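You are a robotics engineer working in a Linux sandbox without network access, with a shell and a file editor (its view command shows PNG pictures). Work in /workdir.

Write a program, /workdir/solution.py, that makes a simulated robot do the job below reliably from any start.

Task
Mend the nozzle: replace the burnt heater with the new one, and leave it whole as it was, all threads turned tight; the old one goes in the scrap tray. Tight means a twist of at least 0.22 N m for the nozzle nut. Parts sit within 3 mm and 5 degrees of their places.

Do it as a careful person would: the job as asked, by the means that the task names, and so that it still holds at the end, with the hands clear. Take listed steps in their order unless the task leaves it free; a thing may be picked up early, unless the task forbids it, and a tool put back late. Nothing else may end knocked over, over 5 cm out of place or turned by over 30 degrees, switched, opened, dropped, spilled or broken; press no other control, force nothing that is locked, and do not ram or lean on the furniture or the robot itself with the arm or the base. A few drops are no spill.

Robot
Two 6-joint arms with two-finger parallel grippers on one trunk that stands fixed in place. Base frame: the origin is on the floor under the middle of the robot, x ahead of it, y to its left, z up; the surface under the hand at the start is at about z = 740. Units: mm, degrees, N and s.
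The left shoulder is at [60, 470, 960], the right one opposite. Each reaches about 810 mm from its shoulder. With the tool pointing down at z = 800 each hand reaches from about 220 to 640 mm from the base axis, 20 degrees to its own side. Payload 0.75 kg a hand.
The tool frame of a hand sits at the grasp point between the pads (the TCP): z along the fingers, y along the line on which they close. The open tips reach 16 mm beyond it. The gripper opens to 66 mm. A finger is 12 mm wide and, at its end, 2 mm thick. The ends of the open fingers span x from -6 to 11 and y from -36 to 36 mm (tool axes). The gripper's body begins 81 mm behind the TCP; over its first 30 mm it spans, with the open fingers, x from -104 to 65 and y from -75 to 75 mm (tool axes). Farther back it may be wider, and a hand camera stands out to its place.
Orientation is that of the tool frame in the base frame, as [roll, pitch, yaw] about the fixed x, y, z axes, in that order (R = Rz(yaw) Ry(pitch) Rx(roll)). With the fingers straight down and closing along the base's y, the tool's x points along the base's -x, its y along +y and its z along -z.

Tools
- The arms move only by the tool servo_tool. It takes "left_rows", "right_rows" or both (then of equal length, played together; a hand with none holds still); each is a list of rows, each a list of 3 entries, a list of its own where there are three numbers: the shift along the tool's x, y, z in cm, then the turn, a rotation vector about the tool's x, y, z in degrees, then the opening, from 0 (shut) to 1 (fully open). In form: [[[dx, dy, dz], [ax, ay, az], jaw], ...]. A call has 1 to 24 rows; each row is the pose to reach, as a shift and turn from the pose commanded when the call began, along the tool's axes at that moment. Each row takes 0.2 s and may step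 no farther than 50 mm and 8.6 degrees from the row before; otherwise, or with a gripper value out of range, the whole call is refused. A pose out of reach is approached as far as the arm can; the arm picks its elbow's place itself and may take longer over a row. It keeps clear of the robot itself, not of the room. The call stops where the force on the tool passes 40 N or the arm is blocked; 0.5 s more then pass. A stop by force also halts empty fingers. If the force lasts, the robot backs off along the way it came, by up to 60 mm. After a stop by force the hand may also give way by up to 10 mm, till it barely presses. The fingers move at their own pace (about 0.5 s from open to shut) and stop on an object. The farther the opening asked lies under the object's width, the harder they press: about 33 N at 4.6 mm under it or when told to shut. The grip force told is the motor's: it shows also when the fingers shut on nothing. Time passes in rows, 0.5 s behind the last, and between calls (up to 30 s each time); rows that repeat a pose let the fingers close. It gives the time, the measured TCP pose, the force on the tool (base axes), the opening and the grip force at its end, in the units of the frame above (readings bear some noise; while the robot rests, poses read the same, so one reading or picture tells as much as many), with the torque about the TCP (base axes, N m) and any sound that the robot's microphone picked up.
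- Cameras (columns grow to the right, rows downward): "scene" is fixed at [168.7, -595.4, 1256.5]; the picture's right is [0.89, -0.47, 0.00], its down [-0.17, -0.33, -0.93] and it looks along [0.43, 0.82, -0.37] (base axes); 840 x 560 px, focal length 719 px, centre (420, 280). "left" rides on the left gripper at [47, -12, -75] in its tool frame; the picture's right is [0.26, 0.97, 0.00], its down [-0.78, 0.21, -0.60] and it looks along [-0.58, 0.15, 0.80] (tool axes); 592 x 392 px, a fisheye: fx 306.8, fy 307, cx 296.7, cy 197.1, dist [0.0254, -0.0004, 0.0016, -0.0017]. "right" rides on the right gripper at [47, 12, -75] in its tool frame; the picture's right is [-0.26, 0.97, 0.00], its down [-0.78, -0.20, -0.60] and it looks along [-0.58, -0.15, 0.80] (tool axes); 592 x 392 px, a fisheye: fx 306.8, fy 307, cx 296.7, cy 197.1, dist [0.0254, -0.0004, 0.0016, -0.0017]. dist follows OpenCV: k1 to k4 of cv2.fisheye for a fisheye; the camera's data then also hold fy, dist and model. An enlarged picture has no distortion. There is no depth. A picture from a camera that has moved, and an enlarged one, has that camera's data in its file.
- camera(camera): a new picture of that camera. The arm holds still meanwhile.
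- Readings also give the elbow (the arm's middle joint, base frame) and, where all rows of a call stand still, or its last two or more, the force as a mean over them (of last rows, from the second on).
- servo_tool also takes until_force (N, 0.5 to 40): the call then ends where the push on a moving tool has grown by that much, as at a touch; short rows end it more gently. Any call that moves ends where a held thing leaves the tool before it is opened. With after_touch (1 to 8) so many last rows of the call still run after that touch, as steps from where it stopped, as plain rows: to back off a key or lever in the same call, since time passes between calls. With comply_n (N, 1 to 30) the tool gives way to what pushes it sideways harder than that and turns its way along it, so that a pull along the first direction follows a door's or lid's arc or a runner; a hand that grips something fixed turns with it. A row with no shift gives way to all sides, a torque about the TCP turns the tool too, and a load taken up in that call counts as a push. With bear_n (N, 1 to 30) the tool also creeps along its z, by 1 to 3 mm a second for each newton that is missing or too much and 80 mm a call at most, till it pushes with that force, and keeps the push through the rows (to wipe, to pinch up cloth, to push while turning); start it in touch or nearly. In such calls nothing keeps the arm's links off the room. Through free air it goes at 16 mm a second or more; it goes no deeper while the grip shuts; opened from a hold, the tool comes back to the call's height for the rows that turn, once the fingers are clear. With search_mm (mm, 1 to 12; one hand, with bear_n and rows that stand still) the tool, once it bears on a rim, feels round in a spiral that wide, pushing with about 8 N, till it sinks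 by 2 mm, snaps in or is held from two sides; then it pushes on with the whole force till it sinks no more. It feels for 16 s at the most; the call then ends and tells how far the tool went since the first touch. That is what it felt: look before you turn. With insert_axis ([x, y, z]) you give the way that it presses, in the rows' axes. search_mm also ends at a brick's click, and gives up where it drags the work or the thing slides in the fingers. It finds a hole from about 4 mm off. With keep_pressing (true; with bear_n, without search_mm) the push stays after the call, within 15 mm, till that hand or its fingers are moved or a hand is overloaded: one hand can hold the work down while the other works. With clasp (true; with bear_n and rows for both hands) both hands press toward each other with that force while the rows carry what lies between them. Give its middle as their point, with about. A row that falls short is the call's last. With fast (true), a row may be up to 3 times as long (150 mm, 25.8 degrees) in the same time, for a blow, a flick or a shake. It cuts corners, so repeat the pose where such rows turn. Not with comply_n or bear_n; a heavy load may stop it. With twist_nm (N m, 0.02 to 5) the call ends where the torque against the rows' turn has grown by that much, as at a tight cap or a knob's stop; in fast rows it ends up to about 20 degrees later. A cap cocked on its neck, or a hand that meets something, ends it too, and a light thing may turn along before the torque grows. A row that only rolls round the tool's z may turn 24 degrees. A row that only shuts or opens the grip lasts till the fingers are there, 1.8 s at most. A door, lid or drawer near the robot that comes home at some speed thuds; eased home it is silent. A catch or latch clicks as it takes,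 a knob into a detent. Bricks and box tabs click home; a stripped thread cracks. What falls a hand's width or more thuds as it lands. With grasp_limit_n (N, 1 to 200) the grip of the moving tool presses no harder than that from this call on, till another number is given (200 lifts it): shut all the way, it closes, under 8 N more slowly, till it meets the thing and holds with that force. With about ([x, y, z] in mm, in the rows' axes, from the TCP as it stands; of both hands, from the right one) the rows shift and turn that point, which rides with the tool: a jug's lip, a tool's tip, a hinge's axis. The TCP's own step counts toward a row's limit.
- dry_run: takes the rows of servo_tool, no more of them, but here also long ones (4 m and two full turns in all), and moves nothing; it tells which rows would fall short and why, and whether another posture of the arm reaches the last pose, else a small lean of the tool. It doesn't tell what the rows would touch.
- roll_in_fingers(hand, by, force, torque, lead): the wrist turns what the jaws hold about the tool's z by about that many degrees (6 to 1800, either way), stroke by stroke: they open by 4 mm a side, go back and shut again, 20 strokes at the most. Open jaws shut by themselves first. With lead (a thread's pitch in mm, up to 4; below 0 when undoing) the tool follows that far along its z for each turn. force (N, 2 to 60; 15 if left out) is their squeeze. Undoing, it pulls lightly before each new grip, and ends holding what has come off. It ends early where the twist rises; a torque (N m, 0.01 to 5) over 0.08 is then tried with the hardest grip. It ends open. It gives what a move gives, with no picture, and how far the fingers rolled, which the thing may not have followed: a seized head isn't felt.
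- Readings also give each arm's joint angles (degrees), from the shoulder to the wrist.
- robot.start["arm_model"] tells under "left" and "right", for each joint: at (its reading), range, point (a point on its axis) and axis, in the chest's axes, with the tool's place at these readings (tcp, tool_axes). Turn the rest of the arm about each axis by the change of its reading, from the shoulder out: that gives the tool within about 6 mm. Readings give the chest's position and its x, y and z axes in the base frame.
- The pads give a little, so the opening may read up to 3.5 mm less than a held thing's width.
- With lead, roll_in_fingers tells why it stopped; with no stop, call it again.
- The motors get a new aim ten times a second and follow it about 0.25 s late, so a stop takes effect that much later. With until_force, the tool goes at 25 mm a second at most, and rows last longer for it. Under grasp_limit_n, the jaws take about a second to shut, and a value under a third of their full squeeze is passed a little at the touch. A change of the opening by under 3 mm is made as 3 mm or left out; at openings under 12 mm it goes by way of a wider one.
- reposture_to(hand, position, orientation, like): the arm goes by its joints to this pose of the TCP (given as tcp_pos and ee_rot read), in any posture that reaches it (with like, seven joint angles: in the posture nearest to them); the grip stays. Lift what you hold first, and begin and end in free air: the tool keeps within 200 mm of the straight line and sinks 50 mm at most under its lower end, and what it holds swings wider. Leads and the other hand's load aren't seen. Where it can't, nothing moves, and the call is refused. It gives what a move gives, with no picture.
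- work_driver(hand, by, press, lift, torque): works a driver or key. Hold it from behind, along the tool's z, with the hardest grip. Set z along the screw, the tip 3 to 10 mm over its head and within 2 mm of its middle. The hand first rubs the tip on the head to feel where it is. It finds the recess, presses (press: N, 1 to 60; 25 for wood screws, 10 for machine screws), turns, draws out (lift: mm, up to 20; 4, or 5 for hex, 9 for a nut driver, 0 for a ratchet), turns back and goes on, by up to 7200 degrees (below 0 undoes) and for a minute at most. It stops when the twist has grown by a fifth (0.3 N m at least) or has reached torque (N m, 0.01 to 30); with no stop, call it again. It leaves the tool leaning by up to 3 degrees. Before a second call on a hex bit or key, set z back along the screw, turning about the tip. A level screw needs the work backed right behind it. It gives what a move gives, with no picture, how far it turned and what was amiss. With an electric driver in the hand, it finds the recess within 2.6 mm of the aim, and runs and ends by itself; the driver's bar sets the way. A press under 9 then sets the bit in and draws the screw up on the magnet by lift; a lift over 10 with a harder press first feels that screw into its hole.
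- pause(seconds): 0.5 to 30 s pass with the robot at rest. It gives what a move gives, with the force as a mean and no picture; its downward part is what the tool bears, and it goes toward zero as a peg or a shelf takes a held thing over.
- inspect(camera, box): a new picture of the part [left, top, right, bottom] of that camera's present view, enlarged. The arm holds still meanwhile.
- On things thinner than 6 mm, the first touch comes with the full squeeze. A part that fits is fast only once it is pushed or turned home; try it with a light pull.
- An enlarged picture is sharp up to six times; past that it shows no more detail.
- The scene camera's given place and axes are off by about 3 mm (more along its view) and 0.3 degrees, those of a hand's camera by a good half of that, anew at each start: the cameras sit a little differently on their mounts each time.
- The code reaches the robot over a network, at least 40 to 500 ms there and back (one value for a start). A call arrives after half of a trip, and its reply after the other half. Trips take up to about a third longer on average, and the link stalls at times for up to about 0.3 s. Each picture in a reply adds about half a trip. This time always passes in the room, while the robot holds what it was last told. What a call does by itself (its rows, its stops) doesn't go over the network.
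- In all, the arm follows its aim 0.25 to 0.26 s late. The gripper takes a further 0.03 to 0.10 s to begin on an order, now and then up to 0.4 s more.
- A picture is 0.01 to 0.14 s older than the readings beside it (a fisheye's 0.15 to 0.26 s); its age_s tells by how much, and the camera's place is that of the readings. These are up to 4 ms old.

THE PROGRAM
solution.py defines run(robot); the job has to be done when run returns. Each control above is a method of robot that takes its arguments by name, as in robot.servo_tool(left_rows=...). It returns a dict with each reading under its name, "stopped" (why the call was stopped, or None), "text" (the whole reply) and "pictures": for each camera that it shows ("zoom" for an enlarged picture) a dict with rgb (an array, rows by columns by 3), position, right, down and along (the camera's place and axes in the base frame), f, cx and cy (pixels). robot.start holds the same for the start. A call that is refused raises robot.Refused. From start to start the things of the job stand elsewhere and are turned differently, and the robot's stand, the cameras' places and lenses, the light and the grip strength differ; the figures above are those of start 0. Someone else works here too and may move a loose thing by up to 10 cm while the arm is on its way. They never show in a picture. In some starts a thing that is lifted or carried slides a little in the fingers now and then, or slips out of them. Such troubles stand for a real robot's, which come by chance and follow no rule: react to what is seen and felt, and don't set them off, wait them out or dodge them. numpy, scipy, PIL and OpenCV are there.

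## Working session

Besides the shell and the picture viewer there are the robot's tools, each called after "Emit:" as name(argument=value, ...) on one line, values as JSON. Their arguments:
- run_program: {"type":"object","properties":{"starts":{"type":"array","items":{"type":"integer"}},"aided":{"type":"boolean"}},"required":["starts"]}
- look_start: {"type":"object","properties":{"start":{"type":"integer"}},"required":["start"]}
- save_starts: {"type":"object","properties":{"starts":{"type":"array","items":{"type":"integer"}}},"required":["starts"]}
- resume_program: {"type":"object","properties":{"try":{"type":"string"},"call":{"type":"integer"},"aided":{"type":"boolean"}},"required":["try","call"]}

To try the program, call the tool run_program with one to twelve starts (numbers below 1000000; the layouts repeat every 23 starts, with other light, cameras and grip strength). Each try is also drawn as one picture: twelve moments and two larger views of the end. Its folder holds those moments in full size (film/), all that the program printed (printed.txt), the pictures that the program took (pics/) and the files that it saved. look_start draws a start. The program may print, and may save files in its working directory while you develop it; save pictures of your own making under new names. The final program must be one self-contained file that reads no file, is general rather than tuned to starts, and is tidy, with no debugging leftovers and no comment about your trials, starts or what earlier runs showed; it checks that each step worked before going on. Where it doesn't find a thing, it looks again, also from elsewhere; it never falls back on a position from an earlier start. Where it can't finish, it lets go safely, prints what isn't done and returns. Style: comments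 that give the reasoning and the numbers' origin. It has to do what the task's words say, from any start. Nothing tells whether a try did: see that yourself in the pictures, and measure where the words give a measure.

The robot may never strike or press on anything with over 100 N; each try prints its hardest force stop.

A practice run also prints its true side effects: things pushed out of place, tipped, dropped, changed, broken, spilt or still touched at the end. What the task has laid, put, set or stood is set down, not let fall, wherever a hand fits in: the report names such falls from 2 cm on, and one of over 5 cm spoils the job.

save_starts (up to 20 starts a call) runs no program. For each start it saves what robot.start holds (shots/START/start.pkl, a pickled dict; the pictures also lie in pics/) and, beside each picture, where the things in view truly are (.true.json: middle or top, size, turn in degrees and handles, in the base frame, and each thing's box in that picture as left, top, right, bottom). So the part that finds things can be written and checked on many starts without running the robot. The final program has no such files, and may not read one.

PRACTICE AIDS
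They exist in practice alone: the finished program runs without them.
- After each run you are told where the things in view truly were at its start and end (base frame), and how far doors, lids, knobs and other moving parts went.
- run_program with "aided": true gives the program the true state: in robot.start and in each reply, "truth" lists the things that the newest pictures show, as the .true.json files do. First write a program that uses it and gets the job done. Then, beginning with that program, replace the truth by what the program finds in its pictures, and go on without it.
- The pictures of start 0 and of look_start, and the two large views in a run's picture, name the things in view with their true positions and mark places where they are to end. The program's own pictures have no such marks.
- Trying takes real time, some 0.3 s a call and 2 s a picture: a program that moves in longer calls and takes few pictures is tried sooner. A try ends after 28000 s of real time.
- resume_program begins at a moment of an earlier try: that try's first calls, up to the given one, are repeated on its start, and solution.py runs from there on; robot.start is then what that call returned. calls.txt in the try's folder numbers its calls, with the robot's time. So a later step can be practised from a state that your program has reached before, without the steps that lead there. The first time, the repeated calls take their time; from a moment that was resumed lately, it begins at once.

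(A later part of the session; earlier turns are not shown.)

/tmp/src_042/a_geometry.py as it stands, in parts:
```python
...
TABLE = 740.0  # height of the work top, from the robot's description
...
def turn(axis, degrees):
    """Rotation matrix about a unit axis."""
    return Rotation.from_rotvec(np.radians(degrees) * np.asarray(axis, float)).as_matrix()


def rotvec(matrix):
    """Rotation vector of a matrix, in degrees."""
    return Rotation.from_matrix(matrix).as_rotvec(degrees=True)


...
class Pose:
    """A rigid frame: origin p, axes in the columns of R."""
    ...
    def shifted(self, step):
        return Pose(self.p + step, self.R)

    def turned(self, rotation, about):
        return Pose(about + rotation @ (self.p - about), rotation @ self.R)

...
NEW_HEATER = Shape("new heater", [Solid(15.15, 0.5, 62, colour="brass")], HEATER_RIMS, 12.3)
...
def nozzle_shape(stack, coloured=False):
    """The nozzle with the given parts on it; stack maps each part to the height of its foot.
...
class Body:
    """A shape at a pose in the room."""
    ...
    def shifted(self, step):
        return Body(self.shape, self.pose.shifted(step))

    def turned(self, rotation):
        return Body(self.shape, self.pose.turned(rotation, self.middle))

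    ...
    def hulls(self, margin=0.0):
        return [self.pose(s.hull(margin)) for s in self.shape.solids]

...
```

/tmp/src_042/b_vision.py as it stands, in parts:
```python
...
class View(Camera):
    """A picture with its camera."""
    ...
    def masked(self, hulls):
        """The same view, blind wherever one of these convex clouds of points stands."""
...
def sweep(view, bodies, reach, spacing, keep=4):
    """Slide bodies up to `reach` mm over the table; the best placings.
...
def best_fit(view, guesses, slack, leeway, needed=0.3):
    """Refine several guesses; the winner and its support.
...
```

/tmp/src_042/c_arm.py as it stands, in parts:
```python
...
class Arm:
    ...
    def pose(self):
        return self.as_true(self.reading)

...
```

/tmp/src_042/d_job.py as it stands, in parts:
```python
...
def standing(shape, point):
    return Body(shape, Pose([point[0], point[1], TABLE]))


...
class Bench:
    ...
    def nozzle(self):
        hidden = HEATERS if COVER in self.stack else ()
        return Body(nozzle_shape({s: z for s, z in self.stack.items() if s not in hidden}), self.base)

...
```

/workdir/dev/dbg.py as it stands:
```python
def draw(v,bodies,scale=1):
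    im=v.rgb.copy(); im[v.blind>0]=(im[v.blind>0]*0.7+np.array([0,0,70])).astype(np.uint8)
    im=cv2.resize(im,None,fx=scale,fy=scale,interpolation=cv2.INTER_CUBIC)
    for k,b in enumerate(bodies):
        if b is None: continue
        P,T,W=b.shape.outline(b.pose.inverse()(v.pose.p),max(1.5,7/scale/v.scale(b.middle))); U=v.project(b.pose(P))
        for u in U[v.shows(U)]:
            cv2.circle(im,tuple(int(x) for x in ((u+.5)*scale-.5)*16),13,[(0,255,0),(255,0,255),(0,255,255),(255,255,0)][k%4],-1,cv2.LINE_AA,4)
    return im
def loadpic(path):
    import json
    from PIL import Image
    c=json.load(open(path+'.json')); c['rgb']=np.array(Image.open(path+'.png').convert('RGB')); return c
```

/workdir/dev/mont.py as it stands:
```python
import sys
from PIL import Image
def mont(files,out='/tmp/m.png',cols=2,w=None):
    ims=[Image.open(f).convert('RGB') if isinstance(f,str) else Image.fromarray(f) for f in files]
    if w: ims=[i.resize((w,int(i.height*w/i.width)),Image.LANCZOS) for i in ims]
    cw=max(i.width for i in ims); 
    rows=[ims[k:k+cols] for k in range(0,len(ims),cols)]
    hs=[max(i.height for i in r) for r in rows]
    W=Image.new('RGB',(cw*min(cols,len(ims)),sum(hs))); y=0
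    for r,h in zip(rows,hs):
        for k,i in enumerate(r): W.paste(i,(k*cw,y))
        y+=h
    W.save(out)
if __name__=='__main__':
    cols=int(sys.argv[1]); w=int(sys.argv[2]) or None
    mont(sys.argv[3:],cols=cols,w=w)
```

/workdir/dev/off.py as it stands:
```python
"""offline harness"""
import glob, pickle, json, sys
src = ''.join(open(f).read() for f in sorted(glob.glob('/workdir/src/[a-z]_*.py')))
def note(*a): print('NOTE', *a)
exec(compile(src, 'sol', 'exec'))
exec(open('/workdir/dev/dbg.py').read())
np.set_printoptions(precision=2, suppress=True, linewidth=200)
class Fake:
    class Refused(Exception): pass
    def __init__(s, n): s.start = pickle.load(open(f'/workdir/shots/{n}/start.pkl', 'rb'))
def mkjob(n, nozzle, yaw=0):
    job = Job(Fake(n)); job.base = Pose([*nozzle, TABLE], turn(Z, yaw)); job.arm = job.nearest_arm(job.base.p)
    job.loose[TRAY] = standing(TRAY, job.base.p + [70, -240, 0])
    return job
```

```bash
cd /workdir && cat > /tmp/t50.py <<'EOF'
exec(open('/workdir/dev/off.py').read())
sys.path.insert(0,'/workdir/dev'); from mont import mont
base=Pose([540,150,TABLE]); nozzle=Body(nozzle_shape({}),base)
heater=standing(NEW_HEATER,[453,108])
ims=[]
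for a,b in ((174,175),(177,178),(181,182)):
    body=nozzle
    for n,slack in ((a,55),(b,6)):
        view=View(loadpic(f'/workdir/runs/042_start296/pics/{n}_zoom')).masked(heater.hulls(1.5))
        variants=[nozzle.shifted(z*Z).turned(turn(Z,a)) for z in (-14,0,14) for a in (-4,0,4)] if slack>20 else []
        spacing=np.clip(slack/6,1.5,4)
        guesses=[body]+sweep(view,[body,*variants],slack,spacing,3+len(variants)//4)
        body,support=best_fit(view,guesses,spacing,(20,8),0.3)
        print(n,support,body.pose.p,rotvec(body.pose.R))
        ims.append(draw(view,[body]))
mont(ims[:4],cols=2,w=600)
EOF
python3 /tmp/t50.py
```

```text
174 0.5313518591099724 [549.63 153.85 748.03] [ 1.69  0.29 -2.1 ]
175 0.4770715542280233 [549.13 153.64 748.13] [ 1.66  0.29 -1.97]
177 0.531632345266779 [549.51 154.08 748.52] [ 1.7   0.31 -2.06]
178 0.4715028260203092 [549.56 154.   748.39] [ 1.7   0.27 -1.99]
181 0.5344214744953353 [549.51 153.85 748.56] [ 1.69  0.32 -1.98]
182 0.4748997862362652 [549.69 153.83 748.35] [ 1.67  0.27 -2.02]
```

View /tmp/m.png

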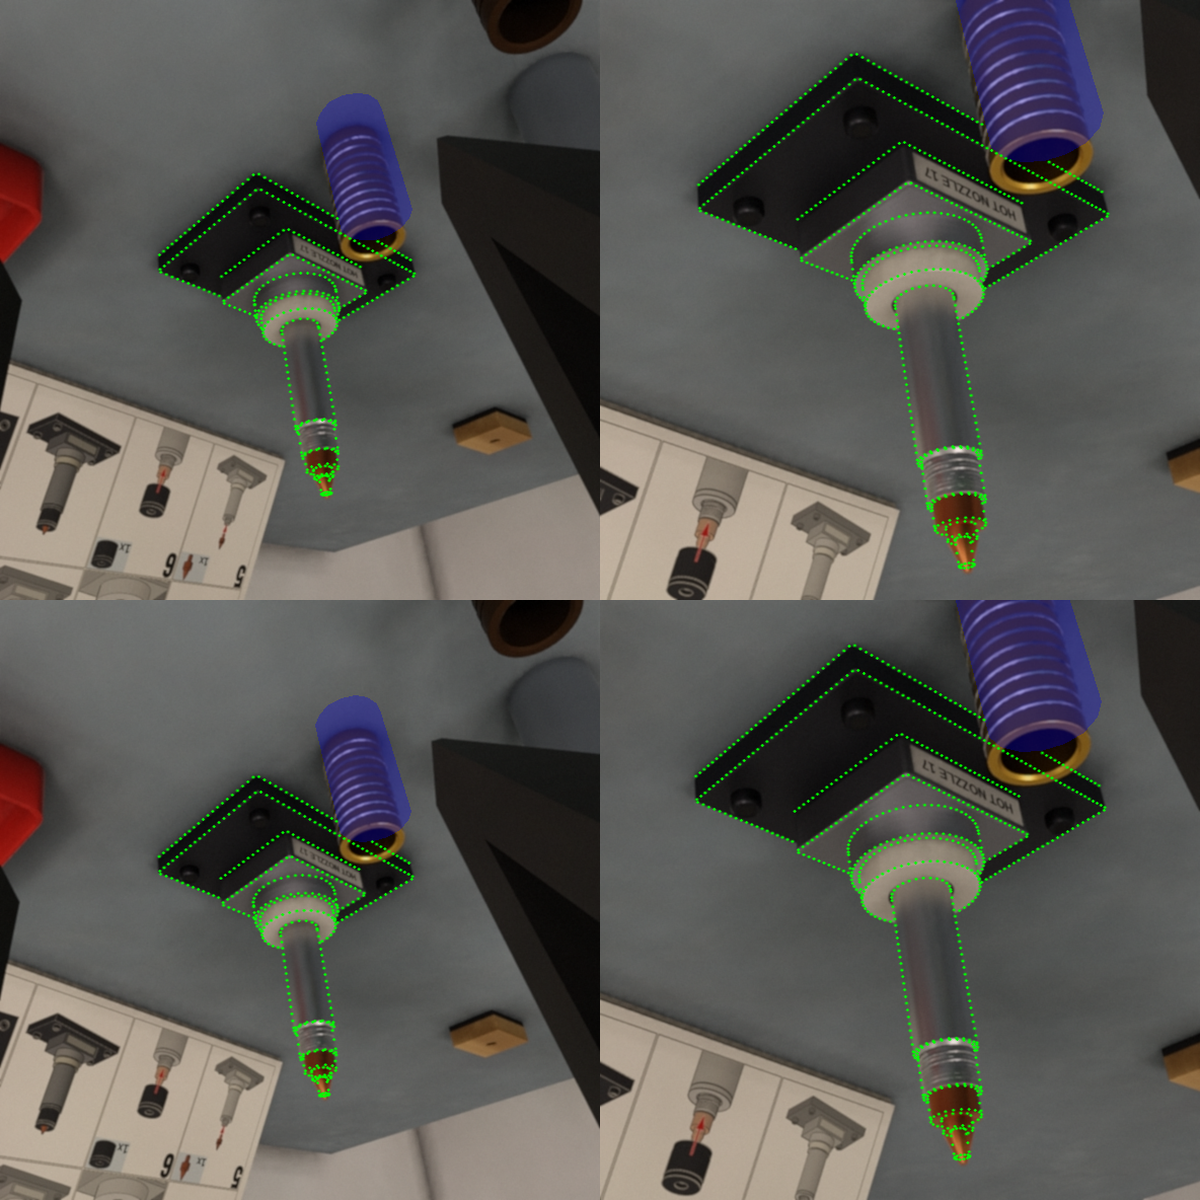

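```bash
cd /workdir && cat > /tmp/t51.py <<'EOF'
import glob,re,collections,numpy as np
rows=collections.defaultdict(list)
for f in sorted(glob.glob('runs/0[2-4]*/log.txt')):
    run=f.split('/')[1]
    if int(run[:3])<22: continue
    lines=open(f).read().split('\n')
    for i,l in enumerate(lines):
        m=re.match(r'\[(\d+)s #(\d+)\] fit (f\d+) (\S+) (.+?) (\d\.\d\d) \[(.*?)\] axis \[(.*?)\] share (\S+)',l)
        if m: rows[m[4]].append((float(m[6]),run,m[3],m[5],i,lines[i+1][:110]))
for k,v in rows.items():
    s=np.array([x[0] for x in v]); print(k,len(s),np.percentile(s,[0,0.5,2,10,50,90]).round(2))
print()
for x in sorted(rows['sight<calibrate'])[:40]: print(x[:3],x[5])
EOF
python3 /tmp/t51.py
```

```text
find_nozzle<survey 88 [0.64 0.64 0.64 0.66 0.73 0.8 ]
sight<search 5184 [0.01 0.02 0.04 0.09 0.25 0.54]
sight<examine 3062 [0.01 0.14 0.21 0.31 0.61 0.72]
sight<calibrate 1696 [0.21 0.21 0.23 0.64 0.73 0.77]
find_on_post<nut_height 245 [0.66 0.66 0.68 0.7  0.73 0.75]
fit_load<measure_load 1414 [0.3  0.45 0.61 0.67 0.75 0.81]
examine<search 809 [0.02 0.06 0.11 0.19 0.38 0.54]
examine<confirm 641 [0.02 0.21 0.3  0.33 0.47 0.57]
find_on_post<thread_on 145 [0.48 0.49 0.49 0.52 0.59 0.74]
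examine<find 113 [0.06 0.16 0.32 0.43 0.5  0.61]
find_on_post<locate 33 [0.15 0.15 0.16 0.24 0.64 0.7 ]
find_on_post<find_upright 72 [0.09 0.1  0.12 0.14 0.16 0.66]
find_askew<locate 12 [0.25 0.25 0.26 0.3  0.59 0.75]

(0.21, '025_start186', 'f096') [876s #383] fit f097 sight<calibrate nozzle 0.22 [ 489.   -102.17  739.66] axis [0.05 0.03] share 1.00
(0.21, '025_start186', 'f099') [890s #387] fit f100 sight<calibrate nozzle 0.22 [ 488.99 -101.92  739.75] axis [ 0.05 -0.  ] share 1.00
(0.21, '025_start186', 'f102') [903s #391] fit f103 sight<calibrate nozzle 0.22 [ 489.03 -101.95  739.7 ] axis [0.04 0.  ] share 1.00
(0.21, '025_start186', 'f105') [916s #395] fit f106 sight<calibrate nozzle 0.22 [ 488.98 -101.89  739.61] axis [ 0.03 -0.01] share 1.00
(0.21, '025_start186', 'f108') [929s #399] fit f109 sight<calibrate nozzle 0.21 [ 489.15 -101.92  739.66] axis [ 0.04 -0.  ] share 1.00
(0.21, '025_start186', 'f109') [929s #400] fit f110 sight<calibrate nozzle 0.23 [ 488.99 -102.11  739.94] axis [-0.01 -0.04] share 1.00
(0.21, '025_start186', 'f111') [942s #403] fit f112 sight<calibrate nozzle 0.22 [ 489.09 -102.18  739.91] axis [0.03 0.01] share 1.00
(0.21, '025_start186', 'f114') [955s #407] fit f115 sight<calibrate nozzle 0.22 [ 489.11 -101.85  739.96] axis [ 0.05 -0.01] share 1.00
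(0.21, '025_start186', 'f117') [968s #411] fit f118 sight<calibrate nozzle 0.22 [ 489.06 -102.01  739.76] axis [ 0.06 -0.01] share 1.00
(0.21, '025_start186', 'f120') [982s #415] fit f121 sight<calibrate nozzle 0.22 [ 489.19 -102.22  739.64] axis [0.04 0.04] share 1.00
(0.21, '025_start186', 'f123') [995s #419] fit f124 sight<calibrate nozzle 0.22 [ 488.95 -101.86  739.94] axis [ 0.05 -0.02] share 1.00
(0.21, '025_start186', 'f126') [1008s #423] fit f127 sight<calibrate nozzle 0.22 [ 489.16 -102.19  739.71] axis [0.04 0.01] share 1.00
(0.21, '025_start186', 'f129') [1021s #427] fit f130 sight<calibrate nozzle 0.22 [ 489.2  -101.84  739.96] axis [ 0.05 -0.01] share 1.00
(0.21, '025_start186', 'f132') [1033s #431] fit f133 sight<calibrate nozzle 0.22 [ 489.12 -101.94  739.73] axis [0.05 0.  ] share 1.00
(0.22, '025_start186', 'f097') [876s #384] fit f098 sight<calibrate nozzle 0.23 [ 489.14 -102.26  740.1 ] axis [-0.08 -0.02] share 1.00
(0.22, '025_start186', 'f100') [890s #388] fit f101 sight<calibrate nozzle 0.23 [ 488.77 -101.9   740.08] axis [-0.05 -0.07] share 1.00
(0.22, '025_start186', 'f103') [903s #392] fit f104 sight<calibrate nozzle 0.23 [ 488.92 -101.96  739.88] axis [-0.05 -0.05] share 1.00
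(0.22, '025_start186', 'f106') [916s #396] fit f107 sight<calibrate nozzle 0.23 [ 488.9  -101.86  739.83] axis [-0.07 -0.07] share 1.00
(0.22, '025_start186', 'f112') [942s #404] fit f113 sight<calibrate nozzle 0.23 [ 488.82 -102.11  740.12] axis [-0.06 -0.04] share 1.00
(0.22, '025_start186', 'f115') [955s #408] fit f116 sight<calibrate nozzle 0.23 [ 488.79 -101.84  740.06] axis [-0.01 -0.07] share 1.00
(0.22, '025_start186', 'f118') [968s #412] fit f119 sight<calibrate nozzle 0.23 [ 488.93 -102.04  739.81] axis [-0.03 -0.05] share 1.00
(0.22, '025_start186', 'f121') [982s #416] fit f122 sight<calibrate nozzle 0.23 [ 488.89 -101.86  739.94] axis [-0.06 -0.04] share 1.00
(0.22, '025_start186', 'f124') [995s #420] fit f125 sight<calibrate nozzle 0.23 [ 488.87 -101.84  739.95] axis [-0.01 -0.06] share 1.00
(0.22, '025_start186', 'f127') [1008s #424] fit f128 sight<calibrate nozzle 0.23 [ 488.95 -102.2   739.94] axis [-0.09 -0.06] share 1.00
(0.22, '025_start186', 'f130') [1021s #428] fit f131 sight<calibrate nozzle 0.23 [ 489.05 -101.96  740.01] axis [-0.06 -0.07] share 1.00
(0.22, '025_start186', 'f133') [1033s #432] fit f134 sight<calibrate nozzle 0.23 [ 489.12 -102.28  739.89] axis [-0.06 -0.04] share 1.00
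(0.23, '025_start186', 'f098') [876s #384] NOTE TROUBLE the hand's camera does not show the nozzle as it should be
(0.23, '025_start186', 'f101') [890s #388] NOTE TROUBLE the hand's camera does not show the nozzle as it should be
(0.23, '025_start186', 'f104') [903s #392] NOTE TROUBLE the hand's camera does not show the nozzle as it should be
(0.23, '025_start186', 'f107') [916s #396] NOTE TROUBLE the hand's camera does not show the nozzle as it should be
(0.23, '025_start186', 'f110') [929s #400] NOTE TROUBLE the hand's camera does not show the nozzle as it should be
(0.23, '025_start186', 'f113') [942s #404] NOTE TROUBLE the hand's camera does not show the nozzle as it should be
(0.23, '025_start186', 'f116') [955s #408] NOTE TROUBLE the hand's camera does not show the nozzle as it should be
(0.23, '025_start186', 'f119') [968s #412] NOTE TROUBLE the hand's camera does not show the nozzle as it should be
(0.23, '025_start186', 'f122') [982s #416] NOTE TROUBLE the hand's camera does not show the nozzle as it should be
(0.23, '025_start186', 'f125') [995s #420] NOTE TROUBLE the hand's camera does not show the nozzle as it should be
(0.23, '025_start186', 'f128') [1008s #424] NOTE TROUBLE the hand's camera does not show the nozzle as it should be
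(0.23, '025_start186', 'f131') [1021s #428] NOTE TROUBLE the hand's camera does not show the nozzle as it should be
(0.23, '025_start186', 'f134') [1033s #432] NOTE TROUBLE the hand's camera does not show the nozzle as it should be
(0.43, '025_start168', 'f023') [279s #106] fit f024 sight<calibrate nozzle 0.50 [ 491.04 -148.32  740.58] axis [-0.02 -0.05] share 1.00
```

```bash
cd /workdir && cat >> /tmp/t51.py <<'EOF'
print('-----')
for x in [x for x in sorted(rows['sight<calibrate']) if x[0]>0.3][:45]: print(x[:3],x[5][:90])
print('----- on post')
for x in sorted(rows['find_on_post<thread_on'])[:12]: print(x[:4])
print('----- load')
for x in sorted(rows['fit_load<measure_load'])[:26]: print(x[:4], x[5][:80])
print('----- upright')
print(sorted(x[0] for x in rows['find_on_post<find_upright']))
print(sorted(x[0] for x in rows['find_on_post<locate']))
EOF
python3 /tmp/t51.py | sed -n '/-----/,$p' | cut -c1-330
```

```text
-----
(0.43, '025_start168', 'f023') [279s #106] fit f024 sight<calibrate nozzle 0.50 [ 491.04 -148.32  740.58] axis [-0.02 -0.
(0.43, '030_start250', 'f166') [732s #264] fit f167 sight<calibrate nozzle 0.62 [536.15 148.19 737.28] axis [0.69 0.51] s
(0.49, '025_start191', 'f040') [336s #135]   corrected by [-0.31  0.69 -0.5 ] [0.11 0.07 0.32] error [-0.83 -0.21 -1.6 ] 
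(0.49, '030_start250', 'f109') [505s #182]   corrected by [-1.51 -4.33 -2.89] [-1.35  1.37  1.42] error [-1.51 -4.33 -2.8
(0.5, '025_start168', 'f024') [279s #106]   corrected by [-0.31  1.27 -0.52] [-0.03  0.05  0.27] error [-0.56  0.24 -0.4
(0.54, '026_start179', 'f119') [492s #199]   corrected by [2.08 0.39 3.47] [ 2.21 -1.11 -1.02] error [2.08 0.39 3.47] [ 2
(0.54, '028_start20', 'f062') [362s #69]   corrected by [-1.07 -2.4  -2.  ] [-1.25  1.33  1.56] error [-1.07 -2.4  -2.  
(0.54, '030_start243', 'f041') [501s #175]   corrected by [-5.59 -0.49  1.93] [-0.27 -1.56  0.02] error [-5.95 -0.41  0.3
(0.55, '022_start161', 'f057') [461s #192]   corrected by [-0.73  1.09  4.16] [ 2.5  -1.34 -2.54] error [-0.73  1.09  4.1
(0.56, '026_start173', 'f035') [260s #103]   corrected by [-3.84 -7.61 -1.56] [ 0.77  1.43 -3.33] error [-3.84 -7.61 -1.5
(0.56, '030_start250', 'f108') [505s #182] fit f109 sight<calibrate nozzle 0.49 [543.23 154.66 749.92] axis [ 0.2  -1.91]
(0.56, '039_start161', 'f164') [684s #263]   corrected by [-0.6   0.95  4.05] [ 2.54 -1.32 -2.54] error [-0.6   0.95  4.0
(0.57, '022_start164', 'f084') [508s #230]   corrected by [4.18 6.09 5.8 ] [ 3.09 -1.96 -3.92] error [4.18 6.09 5.8 ] [ 3
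(0.57, '023_start161', 'f009') [69s #30]   corrected by [-0.71  1.09  4.31] [ 2.52 -1.34 -2.53] error [-0.71  1.09  4.31]
(0.57, '024_start161', 'f009') [57s #24]   corrected by [-0.87  0.89  4.25] [ 2.53 -1.32 -2.52] error [-0.87  0.89  4.25]
(0.57, '025_start173', 'f106') [360s #177]   corrected by [-4.05 -7.63 -1.51] [ 0.75  1.39 -3.31] error [-4.05 -7.63 -1.5
(0.57, '029_start240', 'f030') [326s #135]   corrected by [ 1.94  2.21 -0.08] [-3.87 -0.8   1.48] error [ 1.94  2.21 -0.0
(0.57, '030_start241', 'f050') [480s #185]   corrected by [-9.3  -5.68  0.86] [ 5.23  0.63 -3.69] error [-9.3  -5.68  0.8
(0.57, '039_start164', 'f070') [452s #188]   corrected by [3.65 6.32 5.47] [ 3.07 -2.01 -3.93] error [3.65 6.32 5.47] [ 3
(0.58, '022_start171', 'f029') [335s #125]   corrected by [ 9.01  3.33 -1.81] [-3.72 -0.91  1.55] error [ 9.01  3.33 -1.8
(0.58, '025_start171', 'f029') [337s #126]   corrected by [ 8.9   3.22 -2.08] [-3.73 -0.95  1.52] error [ 8.9   3.22 -2.0
(0.58, '026_start185', 'f032') [409s #130]   corrected by [-7.95  4.71  4.64] [ 5.02 -1.2  -5.5 ] error [-7.95  4.71  4.6
(0.58, '030_start243', 'f023') [258s #96]   corrected by [1.07 0.12 0.37] [-0.13  0.4   0.17] error [ 0.62 -0.03 -1.36] [
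(0.58, '030_start251', 'f038') [308s #114]   corrected by [2.95 4.34 5.92] [-0.14 -2.37 -1.57] error [2.95 4.34 5.92] [-0
(0.58, '039_start171', 'f050') [388s #142]   corrected by [ 9.03  3.33 -2.15] [-3.73 -0.94  1.55] error [ 9.03  3.33 -2.1
(0.59, '023_start171', 'f010') [75s #31]   corrected by [ 8.7   3.14 -1.88] [-3.7  -0.97  1.56] error [ 8.7   3.14 -1.88]
(0.59, '024_start171', 'f010') [64s #25]   corrected by [ 9.19  2.96 -2.19] [-3.69 -0.95  1.6 ] error [ 9.19  2.96 -2.19]
(0.59, '025_start170', 'f046') [330s #158]   corrected by [-2.43 -2.28  1.59] [ 0.64 -0.16  0.08] error [-2.43 -2.28  1.5
(0.59, '030_start252', 'f068') [343s #135]   corrected by [-2.66  1.45  3.35] [ 0.61 -0.38  0.21] error [-2.66  1.45  3.3
(0.59, '039_start185', 'f040') [411s #140]   corrected by [-8.06  4.43  4.7 ] [ 5.03 -1.21 -5.46] error [-8.06  4.43  4.7
(0.6, '026_start175', 'f164') [1245s #463]   corrected by [0.63 0.97 0.39] [-0.36  0.32 -0.24] error [ 0.42  0.93 -2.39]
(0.6, '026_start177', 'f070') [442s #151]   corrected by [ 1.88  0.95 -0.06] [-3.65  0.15  2.07] error [ 1.88  0.95 -0.0
(0.6, '026_start180', 'f038') [275s #104]   corrected by [-0.26 -5.44 -1.01] [-5.9   1.16  5.52] error [-0.26 -5.44 -1.0
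(0.6, '026_start187', 'f037') [468s #154]   corrected by [4.17 7.52 7.21] [ 3.   -1.97 -4.28] error [4.17 7.52 7.21] [ 3
(0.6, '029_start231', 'f060') [556s #235]   corrected by [ 0.    0.45 -0.2 ] [-0.   -0.01  0.07] error [-0.3  -1.74 -4.5
(0.6, '030_start242', 'f120') [450s #182]   corrected by [-4.85 -8.85  0.45] [ 0.77  2.03 -3.01] error [-4.85 -8.85  0.4
(0.6, '030_start246', 'f109') [738s #285]   corrected by [ 1.96  2.07 -0.23] [-3.57  0.24  2.57] error [ 1.96  2.07 -0.2
(0.6, '030_start248', 'f128') [521s #223]   corrected by [ 1.37 -5.99  4.6 ] [ 2.17 -1.2  -0.53] error [ 1.37 -5.99  4.6
(0.6, '030_start249', 'f095') [419s #185]   corrected by [-3.04 -2.52 -1.2 ] [-5.7   1.43  5.  ] error [-3.04 -2.52 -1.2
(0.6, '035_start274', 'f080') [533s #113]   corrected by [ 1.93 10.6   5.06] [-0.09 -2.25 -1.25] error [ 1.93 10.6   5.0
(0.6, '039_start169', 'f089') [722s #289]   corrected by [ 0.9  -1.53  0.33] [0.41 0.32 0.21] error [ 1.   -1.95  0.68] 
(0.6, '039_start177', 'f184') [659s #266]   corrected by [ 1.94  0.59 -0.02] [-3.58  0.16  2.1 ] error [ 1.94  0.59 -0.0
(0.61, '022_start163', 'f034') [294s #120]   corrected by [ 2.54 -4.66  0.08] [ 3.04 -0.16 -2.12] error [ 2.54 -4.66  0.0
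(0.61, '026_start174', 'f131') [1078s #458]   corrected by [ 0.56  0.42 -0.2 ] [-0.02  0.17  0.13] error [ 0.27 -0.46 -3.
(0.61, '026_start179', 'f118') [492s #199] fit f119 sight<calibrate nozzle 0.54 [491.32 192.75 730.85] axis [-1.27  2.12]
----- on post
(0.48, '026_start175', 'f143', 'new heater')
(0.49, '025_start171', 'f069', 'new heater')
(0.49, '029_start231', 'f048', 'new heater')
(0.49, '039_start166', 'f063', 'new heater')
(0.5, '025_start192', 'f093', 'new heater')
(0.5, '029_start205', 'f050', 'new heater')
(0.5, '039_start191', 'f118', 'new heater')
(0.51, '025_start167', 'f097', 'new heater')
(0.51, '026_start174', 'f106', 'new heater')
(0.51, '026_start191', 'f218', 'new heater')
(0.51, '041_start174', 'f014', 'new heater')
(0.52, '022_start163', 'f058', 'new heater')
----- load
(0.3, '022_start163', 'f146', 'cover tube') [726s #307] fit f147 fit_load<measure_load cover tube 0.68 [ 332.37 -135.16  749
(0.3, '026_start174', 'f029', 'cover tube') [297s #124] fit f030 fit_load<measure_load cover tube 0.56 [249.41 216.97 970.18
(0.33, '022_start122', 'f078', 'cover tube') [576s #236] fit f079 fit_load<measure_load cover tube 0.63 [ 372.89 -135.44  748
(0.37, '025_start168', 'f027', 'cover tube') [339s #129] fit f028 fit_load<measure_load cover tube 0.73 [ 289.03 -180.88  971
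(0.39, '026_start173', 'f053', 'cover tube') [508s #191] fit f054 fit_load<measure_load cover tube 0.75 [489.21 197.95 879.43
(0.42, '030_start242', 'f492', 'cover tube') [1640s #657] fit f493 fit_load<measure_load cover tube 0.46 [522.86 208.38 945.2
(0.43, '030_start242', 'f494', 'cover tube') [1640s #658] NOTE TROUBLE the cover tube does not show in the fingers as it shou
(0.45, '038_start237', 'f111', 'new heater') [858s #350] fit f112 fit_load<measure_load new heater 0.74 [191.89 344.4  768.49
(0.46, '026_start174', 'f091', 'new heater') [775s #325] fit f092 fit_load<measure_load new heater 0.66 [637.68  82.05 746.56
(0.46, '030_start242', 'f493', 'cover tube') [1640s #658] fit f494 fit_load<measure_load cover tube 0.43 [523.99 212.75 945.1
(0.48, '025_start169', 'f063', 'burnt heater') [526s #217]   held [ 6.41  0.1  20.46] axis [-7.06  0.86] was [-0.81  0.18 -0.05
(0.48, '026_start175', 'f121', 'burnt heater') [916s #327] fit f122 fit_load<measure_load burnt heater 0.66 [488.09  96.44 875.
(0.48, '029_start238', 'f039', 'new heater') [400s #157] fit f040 fit_load<measure_load new heater 0.75 [367.37 -34.25 780.59
(0.48, '039_start163', 'f034', 'burnt heater') [339s #140] fit f035 fit_load<measure_load burnt heater 0.68 [ 343.44 -358.29  9
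(0.48, '039_start164', 'f066', 'burnt heater') [415s #173]   held [ 7.06 -1.73 24.09] axis [-4.67 -0.96] was [-0.23  0.34  0.53
(0.54, '026_start174', 'f031', 'cover tube') [297s #125]   held [ 9.35  0.22 31.66] axis [-12.68   0.63] was [-0.35 -0.69 -0.
(0.55, '022_start122', 'f081', 'cover tube') [600s #248]   held [ 9.83 -0.34 33.96] axis [-14.83   0.54] was [ 9.86 -0.36 33.
(0.55, '022_start163', 'f149', 'cover tube') [741s #313]   held [ 8.32  0.66 31.68] axis [-14.75  -0.25] was [ 8.35  0.65 31.
(0.56, '026_start174', 'f030', 'cover tube') [297s #125] fit f031 fit_load<measure_load cover tube 0.54 [248.5  217.61 971.19
(0.59, '025_start191', 'f085', 'burnt heater') [582s #233]   held [ 8.83 -0.95 24.8 ] axis [-15.76  -0.31] was [-0.23  0.04  0.
(0.59, '026_start173', 'f040', 'nozzle nut') [334s #127]   held [ 6.67 -0.46 18.2 ] axis [48.13  0.2 ] was [ 7.91 -0.57 18.68
(0.6, '025_start169', 'f051', 'cover tube') [369s #153]   held [-8.6  -0.29  9.13] axis [-87.51  -0.17] was [-8.58 -0.27  9.
(0.6, '025_start192', 'f076', 'new heater') [922s #411]   held [2.59 0.84 8.67] axis [42.6   0.33] was [2.46 0.9  8.49] [42.
(0.6, '026_start176', 'f062', 'cover tube') [662s #252]   held [-2.29  1.86  8.82] axis [42.81  0.17] was [-2.25  1.81  8.75
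(0.6, '026_start176', 'f115', 'cover tube') [1019s #409]   held [10.98 -1.92  9.78] axis [89.72  0.03] was [9.83 0.39 9.87] 
(0.6, '030_start251', 'f043', 'nozzle nut') [390s #143]   held [ 8.75  0.72 14.92] axis [44.46  0.06] was [ 7.97 -0.68 17.41
----- upright
[0.09, 0.12, 0.12, 0.13, 0.13, 0.13, 0.13, 0.14, 0.14, 0.14, 0.14, 0.14, 0.14, 0.14, 0.14, 0.14, 0.14, 0.14, 0.14, 0.14, 0.14, 0.14, 0.15, 0.15, 0.15, 0.15, 0.15, 0.15, 0.16, 0.16, 0.16, 0.16, 0.16, 0.16, 0.16, 0.16, 0.16, 0.16, 0.17, 0.17, 0.18, 0.19, 0.2, 0.23, 0.24, 0.25, 0.25, 0.26, 0.26, 0.27, 0.29, 0.29, 0.3, 0.3, 0.33, 0.
[0.15, 0.16, 0.23, 0.24, 0.24, 0.24, 0.25, 0.28, 0.55, 0.56, 0.57, 0.57, 0.58, 0.58, 0.6, 0.62, 0.64, 0.66, 0.67, 0.67, 0.68, 0.68, 0.68, 0.69, 0.69, 0.69, 0.69, 0.69, 0.7, 0.7, 0.7, 0.7, 0.71]
```

```bash
cd /workdir && sed -n 84,150p runs/042_start294/calls.txt | awk '{printf "%s:%s:%s  ", $1, $2, substr($4,1,4)}'; echo; ls runs/042_start294/pics/*.png | xargs -n1 basename | sed -n 18,50p | tr '\n' ' '; cd runs/042_start294/pics; python3 /workdir/dev/mont.py 5 280 $(ls *.png | sed -n 26,45p)
```

```text
84:191.8:serv  85:193.6:serv  86:196.1:serv  87:197.8:serv  88:198.6:repo  89:200.9:serv  90:201.1:insp  91:203.5:insp  92:207.7:serv  93:207.8:came  94:211.4:serv  95:211.6:insp  96:217.9:serv  97:219.7:serv  98:221.8:serv  99:222.6:serv  100:224.3:serv  101:226.7:serv  102:228.4:serv  103:230.5:serv  104:230.7:insp  105:233.2:insp  106:237.8:serv  107:238.0:insp  108:240.5:insp  109:244.1:serv  110:244.2:insp  111:248.6:serv  112:250.8:serv  113:252.6:serv  114:254.3:serv  115:256.0:serv  116:256.8:serv  117:258.7:serv  118:259.9:serv  119:262.2:serv  120:263.0:repo  121:266.9:serv  122:267.0:came  123:270.8:serv  124:271.2:insp  125:277.8:serv  126:279.8:serv  127:281.9:serv  128:283.8:serv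  129:285.4:serv  130:287.4:serv  131:288.3:serv  132:289.9:serv  133:292.4:serv  134:294.0:serv  135:296.1:serv  136:296.3:insp  137:298.7:insp  138:303.5:serv  139:303.7:insp  140:308.7:insp  141:312.1:serv  142:312.2:insp  143:316.9:serv  144:318.9:serv  145:320.8:serv  146:322.5:serv  147:325.7:serv  148:327.7:serv  149:330.9:serv  150:333.0:serv  
025_zoom.png 026_zoom.png 027_zoom.png 031_zoom.png 032_zoom.png 035_zoom.png 036_zoom.png 042_zoom.png 096_zoom.png 097_zoom.png 100_left.png 102_zoom.png 116_zoom.png 117_zoom.png 120_left.png 122_zoom.png 132_zoom.png 133_zoom.png 136_zoom.png 137_zoom.png 139_zoom.png 153_left.png 155_zoom.png 169_zoom.png 170_zoom.png 172_zoom.png 173_zoom.png 176_zoom.png 195_left.png 197_zoom.png 202_zoom.png 205_zoom.png 212_zoom.png 
```

View /tmp/m.png

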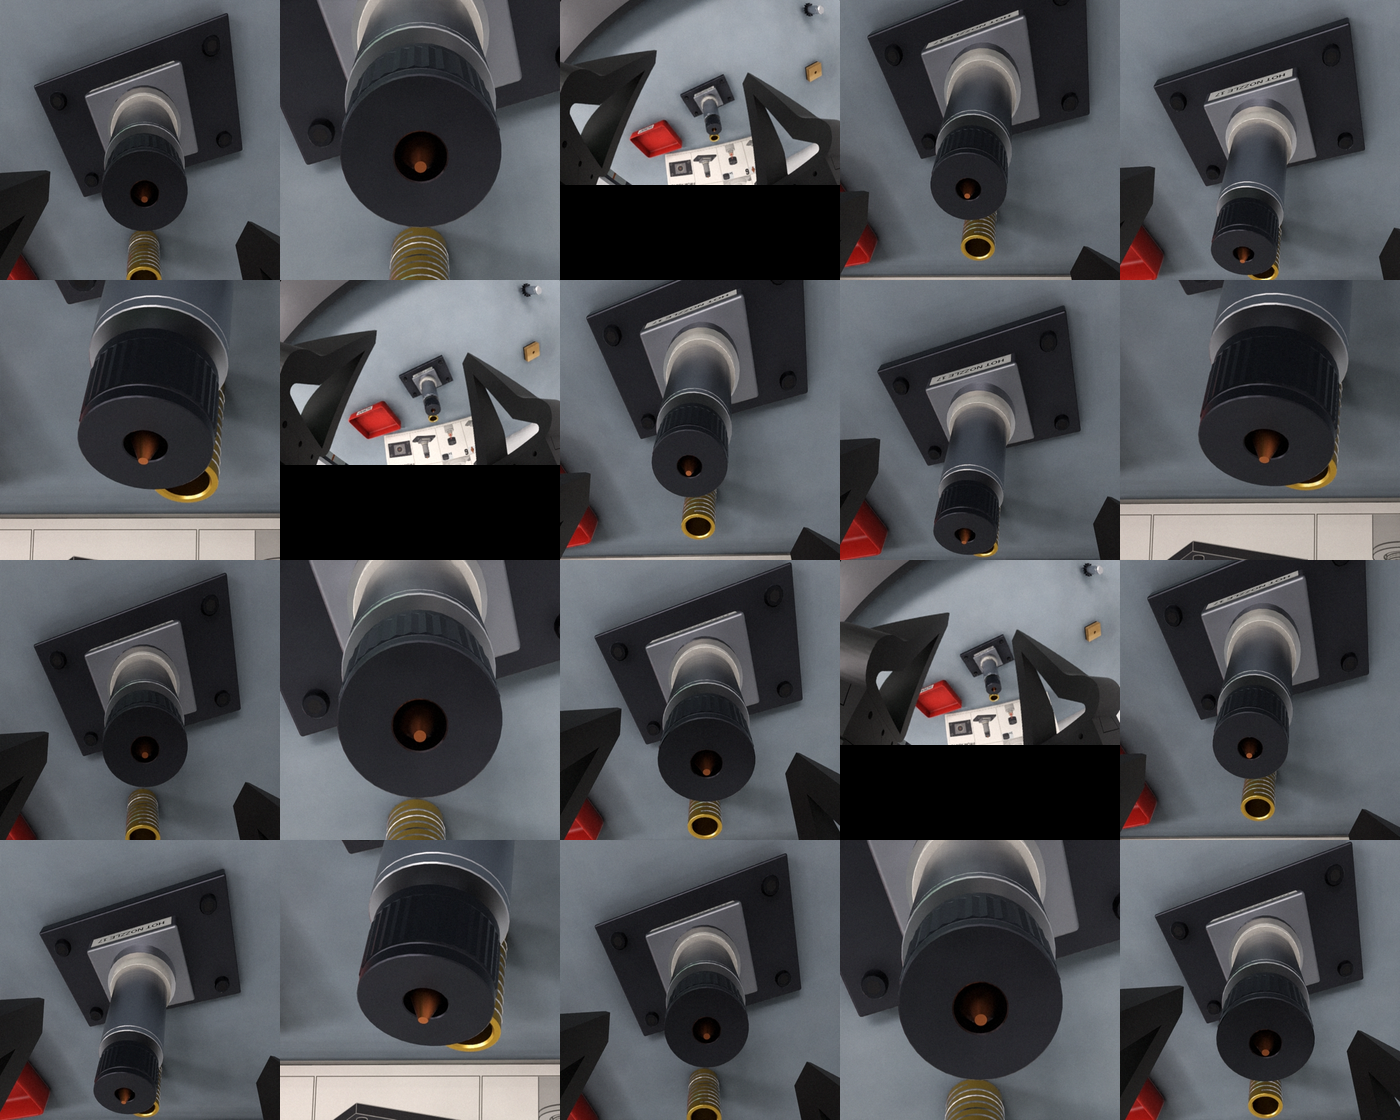

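```bash
cd /workdir && cat > solution.py <<'EOF'
def run(robot):
    print("\n".join(l for l in robot.start["text"].splitlines() if l.startswith(("left", "stop", "clock", "Stop")))[:900])
    r = robot.pause(seconds=1)
    print("\n".join(l for l in r["text"].splitlines() if l.startswith(("left", "stop", "clock")))[:900])
    robot.camera(camera="left")
    robot.inspect(camera="scene", box=[300, 120, 520, 340])
EOF
sed -n 108,120p runs/042_start294/calls.txt
```

```text
108 240.5 s inspect
109 244.1 s servo_tool
110 244.2 s inspect
111 248.6 s servo_tool
112 250.8 s servo_tool
113 252.6 s servo_tool
114 254.3 s servo_tool
115 256.0 s servo_tool
116 256.8 s servo_tool
117 258.7 s servo_tool
118 259.9 s servo_tool
119 262.2 s servo_tool
120 263.0 s reposture_to
```

Emit:
resume_program(try="042_start294", call=115, aided=true)

```text
start 294: the program ran to its end; ended at 258 s after 3 calls; force stops 1, the hardest at 40 N; side effects: hn nut is still touched; picture: runs/043_start294/film.png
truly, at the start (base frame, mm): insulating ring middle [490.0, 200.0, 787.0], turned -90.0 degrees; new heater middle [602.0, 165.0, 771.0], turned 176.0 degrees; cover tube middle [490.0, 200.0, 825.0], turned -90.0 degrees; copper tip middle [490.0, 200.0, 877.0], turned -90.0 degrees; nozzle nut middle [490.0, 200.0, 872.0], turned -90.0 degrees; scrap top [560.0, -40.0, 744.0], turned -90.0 degrees; scrap tray middle [560.0, -40.0, 757.0], turned -90.0 degrees
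truly, at the end (base frame, mm): insulating ring middle [490.0, 200.0, 787.0], turned -90.0 degrees; new heater middle [602.0, 165.0, 771.0], turned 176.0 degrees; cover tube middle [490.0, 200.0, 825.0], turned -90.0 degrees; nozzle nut middle [490.0, 200.0, 877.0], turned -152.0 degrees; scrap top [560.0, -40.0, 744.0], turned -90.0 degrees; scrap tray middle [560.0, -40.0, 757.0], turned -90.0 degrees; leaflet middle [793.0, 117.0, 873.0], turned -102.0 degrees; tip holder middle [570.0, 570.0, 751.0], turned -90.0 degrees; geared core middle [360.0, 580.0, 780.0], turned -81.0 degrees
clock: 256.0
left_tcp_pos: [497.6, 224.8, 887.4]
left_ee_rot: [-179.0, -3.0, 79.6]
left_ft_force: [-0.7, 3.1, -0.4]
left_torque: [-0.06, -0.06, 0.0]
left_opening: 0.0
left_gripper_force: 23.5
left_joint angles: [30.3, 34.9, 0.0, 71.5, -2.6, 75.5, -69.4]
left_elbow: [251.0, 359.0, 1172.1]
left joints allow a turn about the tool's z of: [100.0, -240.0]
stops so far: 1, the hardest at 40 N
stopped in row 6 (left hand): the force on the tool passed its limit at 40 N (the readings are from after the stop); the commanded pose is now the measured one
clock: 257.6
left_tcp_pos: [497.5, 224.8, 887.4]
left_ee_rot: [-179.0, -3.0, 79.7]
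left_ft_force: [1.7, 1.2, 1.2]
left_mean force: [1.96, 1.06, 0.75]
left_torque: [0.02, 0.05, 0.0]
left_opening: 0.0
left_gripper_force: 23.5
left_joint angles: [30.3, 34.9, 0.0, 71.5, -2.6, 75.5, -69.3]
left_elbow: [250.0, 358.9, 1172.0]
stops so far: 1, the hardest at 40 N
```

Emit:
resume_program(try="042_start294", call=116, aided=true)

```text
start 294: the program ran to its end; ended at 259 s after 3 calls; force stops 1, the hardest at 40 N; side effects: none; picture: runs/044_start294/film.png
truly, at the start (base frame, mm): insulating ring middle [490.0, 200.0, 787.0], turned -90.0 degrees; new heater middle [602.0, 165.0, 771.0], turned 176.0 degrees; cover tube middle [490.0, 200.0, 825.0], turned -90.0 degrees; copper tip middle [490.0, 200.0, 877.0], turned -90.0 degrees; nozzle nut middle [490.0, 200.0, 872.0], turned -90.0 degrees; scrap top [560.0, -40.0, 744.0], turned -90.0 degrees; scrap tray middle [560.0, -40.0, 757.0], turned -90.0 degrees
truly, at the end (base frame, mm): insulating ring middle [490.0, 200.0, 787.0], turned -90.0 degrees; new heater middle [602.0, 165.0, 771.0], turned 176.0 degrees; cover tube middle [490.0, 200.0, 825.0], turned -90.0 degrees; nozzle nut middle [490.0, 200.0, 877.0], turned -152.0 degrees; scrap top [560.0, -40.0, 744.0], turned -90.0 degrees; leaflet middle [793.0, 117.0, 873.0], turned -102.0 degrees; scrap tray middle [560.0, -40.0, 757.0], turned -90.0 degrees; tip holder middle [570.0, 570.0, 751.0], turned -90.0 degrees; geared core middle [360.0, 580.0, 780.0], turned -81.0 degrees
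clock: 256.8
left_tcp_pos: [501.6, 242.4, 887.6]
left_ee_rot: [-178.3, -4.9, 80.8]
left_ft_force: [4.7, -1.8, -0.8]
left_torque: [-0.08, -0.07, -0.01]
left_opening: 0.0
left_gripper_force: 23.5
left_joint angles: [28.9, 34.9, 0.0, 71.6, -4.2, 76.8, -69.2]
left_elbow: [253.0, 363.0, 1172.1]
left joints allow a turn about the tool's z of: [100.0, -240.0]
stops so far: 1, the hardest at 40 N
clock: 258.5
left_tcp_pos: [501.4, 243.3, 887.7]
left_ee_rot: [-178.2, -5.0, 80.8]
left_ft_force: [4.0, -2.1, -1.5]
left_mean force: [3.85, -2.16, -0.77]
left_torque: [-0.06, -0.07, -0.04]
left_opening: 0.0
left_gripper_force: 23.4
left_joint angles: [28.8, 34.9, 0.0, 71.7, -4.2, 76.9, -69.2]
left_elbow: [253.0, 363.9, 1172.2]
stops so far: 1, the hardest at 40 N
```

```bash
cd /workdir && cp /tmp/final_042.py solution.py; ls runs | tail -3
```

```text
042_start301
043_start294
044_start294
```

```bash
cd /workdir && cat > solution.py <<'EOF'
def run(robot):
    print("\n".join(l for l in robot.start["text"].splitlines() if l.startswith(("left_t", "left_e", "left_f", "left_o", "left_j", "stop", "clock", "Stop")))[:900])
    robot.camera(camera="left")
EOF
grep -h "STOPPED" runs/03*/log.txt | sed -E 's/^\[[^]]*\] //; s/row [0-9]+/row N/; s/\[.*//; s/[0-9.]+ N m/X N m/g; s/left|right/S/' | sort | uniq -c | sort -rn | head
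```

```text
      9 STOPPED stopped in row N (S hand): the torque grew by the amount asked; the commanded pose is now the measured one 
      9 STOPPED stopped in row N (S hand): the held thing left the tool; the commanded pose is now the measured one 
      1 STOPPED stopped in row N (S hand): the force on the tool passed its limit at 48 N (the readings are from after the stop); the commanded pose is now the measured one 
      1 STOPPED stopped in row N (S hand): the force on the tool passed its limit at 45 N (the readings are from after the stop); the commanded pose is now the measured one 
      1 STOPPED stopped in row N (S hand): the force on the tool passed its limit at 42 N (the readings are from after the stop); the commanded pose is now the measured one 
      1 STOPPED stopped in row N (S hand): the force on the tool passed its limit at 40 N (the readings are from after the stop); the commanded pose is now the measured one 
```

Emit:
resume_program(try="042_start294", call=114, aided=true)

```text
start 294: the program ran to its end; ended at 255 s after 1 calls; force stops 0; side effects: hn nut is still touched; picture: runs/045_start294/film.png
truly, at the start (base frame, mm): insulating ring middle [490.0, 200.0, 787.0], turned -90.0 degrees; new heater middle [602.0, 165.0, 771.0], turned 176.0 degrees; cover tube middle [490.0, 200.0, 825.0], turned -90.0 degrees; copper tip middle [490.0, 200.0, 877.0], turned -90.0 degrees; nozzle nut middle [490.0, 200.0, 872.0], turned -90.0 degrees; scrap top [560.0, -40.0, 744.0], turned -90.0 degrees; scrap tray middle [560.0, -40.0, 757.0], turned -90.0 degrees
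truly, at the end (base frame, mm): insulating ring middle [490.0, 200.0, 787.0], turned -90.0 degrees; new heater middle [602.0, 165.0, 771.0], turned 176.0 degrees; cover tube middle [490.0, 200.0, 825.0], turned -90.0 degrees; copper tip middle [490.0, 200.0, 877.0], turned -90.0 degrees; nozzle nut middle [490.0, 200.0, 878.0], turned -106.0 degrees; scrap top [560.0, -40.0, 744.0], turned -90.0 degrees; scrap tray middle [560.0, -40.0, 757.0], turned -90.0 degrees; leaflet middle [793.0, 117.0, 873.0], turned -102.0 degrees; tip holder middle [570.0, 570.0, 751.0], turned -90.0 degrees; geared core middle [360.0, 580.0, 780.0], turned -81.0 degrees
clock: 254.3
left_tcp_pos: [491.5, 200.2, 887.6]
left_ee_rot: [-179.3, -0.4, -2.4]
left_ft_force: [0.8, -0.6, 10.9]
left_torque: [0.18, 0.14, -0.03]
left_opening: 32.2
left_joint angles: [32.3, 35.0, 0.0, 71.3, -0.9, 73.6, -149.9]
left_elbow: [247.0, 352.0, 1171.9]
```

Emit:
resume_program(try="042_start294", call=113, aided=true)

```text
start 294: the program ran to its end; ended at 253 s after 1 calls; force stops 0; side effects: none; picture: runs/046_start294/film.png
truly, at the start (base frame, mm): insulating ring middle [490.0, 200.0, 787.0], turned -90.0 degrees; new heater middle [602.0, 165.0, 771.0], turned 176.0 degrees; cover tube middle [490.0, 200.0, 825.0], turned -90.0 degrees; copper tip middle [490.0, 200.0, 877.0], turned -90.0 degrees; nozzle nut middle [490.0, 200.0, 872.0], turned -90.0 degrees; scrap top [560.0, -40.0, 744.0], turned -90.0 degrees; scrap tray middle [560.0, -40.0, 757.0], turned -90.0 degrees
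truly, at the end (base frame, mm): insulating ring middle [490.0, 200.0, 787.0], turned -90.0 degrees; new heater middle [602.0, 165.0, 771.0], turned 176.0 degrees; cover tube middle [490.0, 200.0, 825.0], turned -90.0 degrees; copper tip middle [490.0, 200.0, 877.0], turned -90.0 degrees; nozzle nut middle [490.0, 200.0, 878.0], turned -106.0 degrees; scrap top [560.0, -40.0, 744.0], turned -90.0 degrees; scrap tray middle [560.0, -40.0, 757.0], turned -90.0 degrees; leaflet middle [793.0, 117.0, 873.0], turned -102.0 degrees; tip holder middle [570.0, 570.0, 751.0], turned -90.0 degrees; geared core middle [360.0, 580.0, 780.0], turned -81.0 degrees
clock: 252.6
left_tcp_pos: [491.3, 200.2, 888.0]
left_ee_rot: [-179.2, -0.4, -2.4]
left_ft_force: [-0.5, 0.8, 1.1]
left_torque: [0.05, 0.04, 0.01]
left_opening: 48.0
left_joint angles: [32.4, 35.0, 0.0, 71.2, -0.9, 73.8, -149.8]
left_elbow: [247.0, 352.0, 1172.1]
```

Emit:
resume_program(try="042_start294", call=109, aided=true)

```text
start 294: the program ran to its end; ended at 244 s after 1 calls; force stops 0; side effects: none; picture: runs/047_start294/film.png
truly, at the start (base frame, mm): insulating ring middle [490.0, 200.0, 787.0], turned -90.0 degrees; new heater middle [602.0, 165.0, 771.0], turned 176.0 degrees; cover tube middle [490.0, 200.0, 825.0], turned -90.0 degrees; copper tip middle [490.0, 200.0, 877.0], turned -90.0 degrees; nozzle nut middle [490.0, 200.0, 872.0], turned -90.0 degrees; scrap top [560.0, -40.0, 744.0], turned -90.0 degrees; scrap tray middle [560.0, -40.0, 757.0], turned -90.0 degrees
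truly, at the end (base frame, mm): insulating ring middle [490.0, 200.0, 787.0], turned -90.0 degrees; new heater middle [602.0, 165.0, 771.0], turned 176.0 degrees; cover tube middle [490.0, 200.0, 825.0], turned -90.0 degrees; copper tip middle [490.0, 200.0, 877.0], turned -90.0 degrees; nozzle nut middle [490.0, 200.0, 878.0], turned -106.0 degrees; scrap top [560.0, -40.0, 744.0], turned -90.0 degrees; scrap tray middle [560.0, -40.0, 757.0], turned -90.0 degrees; leaflet middle [793.0, 117.0, 873.0], turned -102.0 degrees; tip holder middle [570.0, 570.0, 751.0], turned -90.0 degrees; geared core middle [360.0, 580.0, 780.0], turned -81.0 degrees
clock: 244.1
left_tcp_pos: [491.1, 200.4, 895.1]
left_ee_rot: [179.0, 0.1, 146.0]
left_ft_force: [0.9, 0.2, 1.7]
left_torque: [0.08, 0.08, -0.01]
left_opening: 66.0
left_joint angles: [32.4, 34.4, 0.0, 70.8, -1.0, 74.6, -1.3]
left_elbow: [245.0, 353.0, 1174.1]
```

```bash
cd /workdir && cp /tmp/final_042.py solution.py; ls runs | tail -3; python3 dev/mont.py 3 500 $(for r in $(ls runs | tail -3); do ls runs/$r/pics/*left.png | tail -1; done)
```

```text
045_start294
046_start294
047_start294
```

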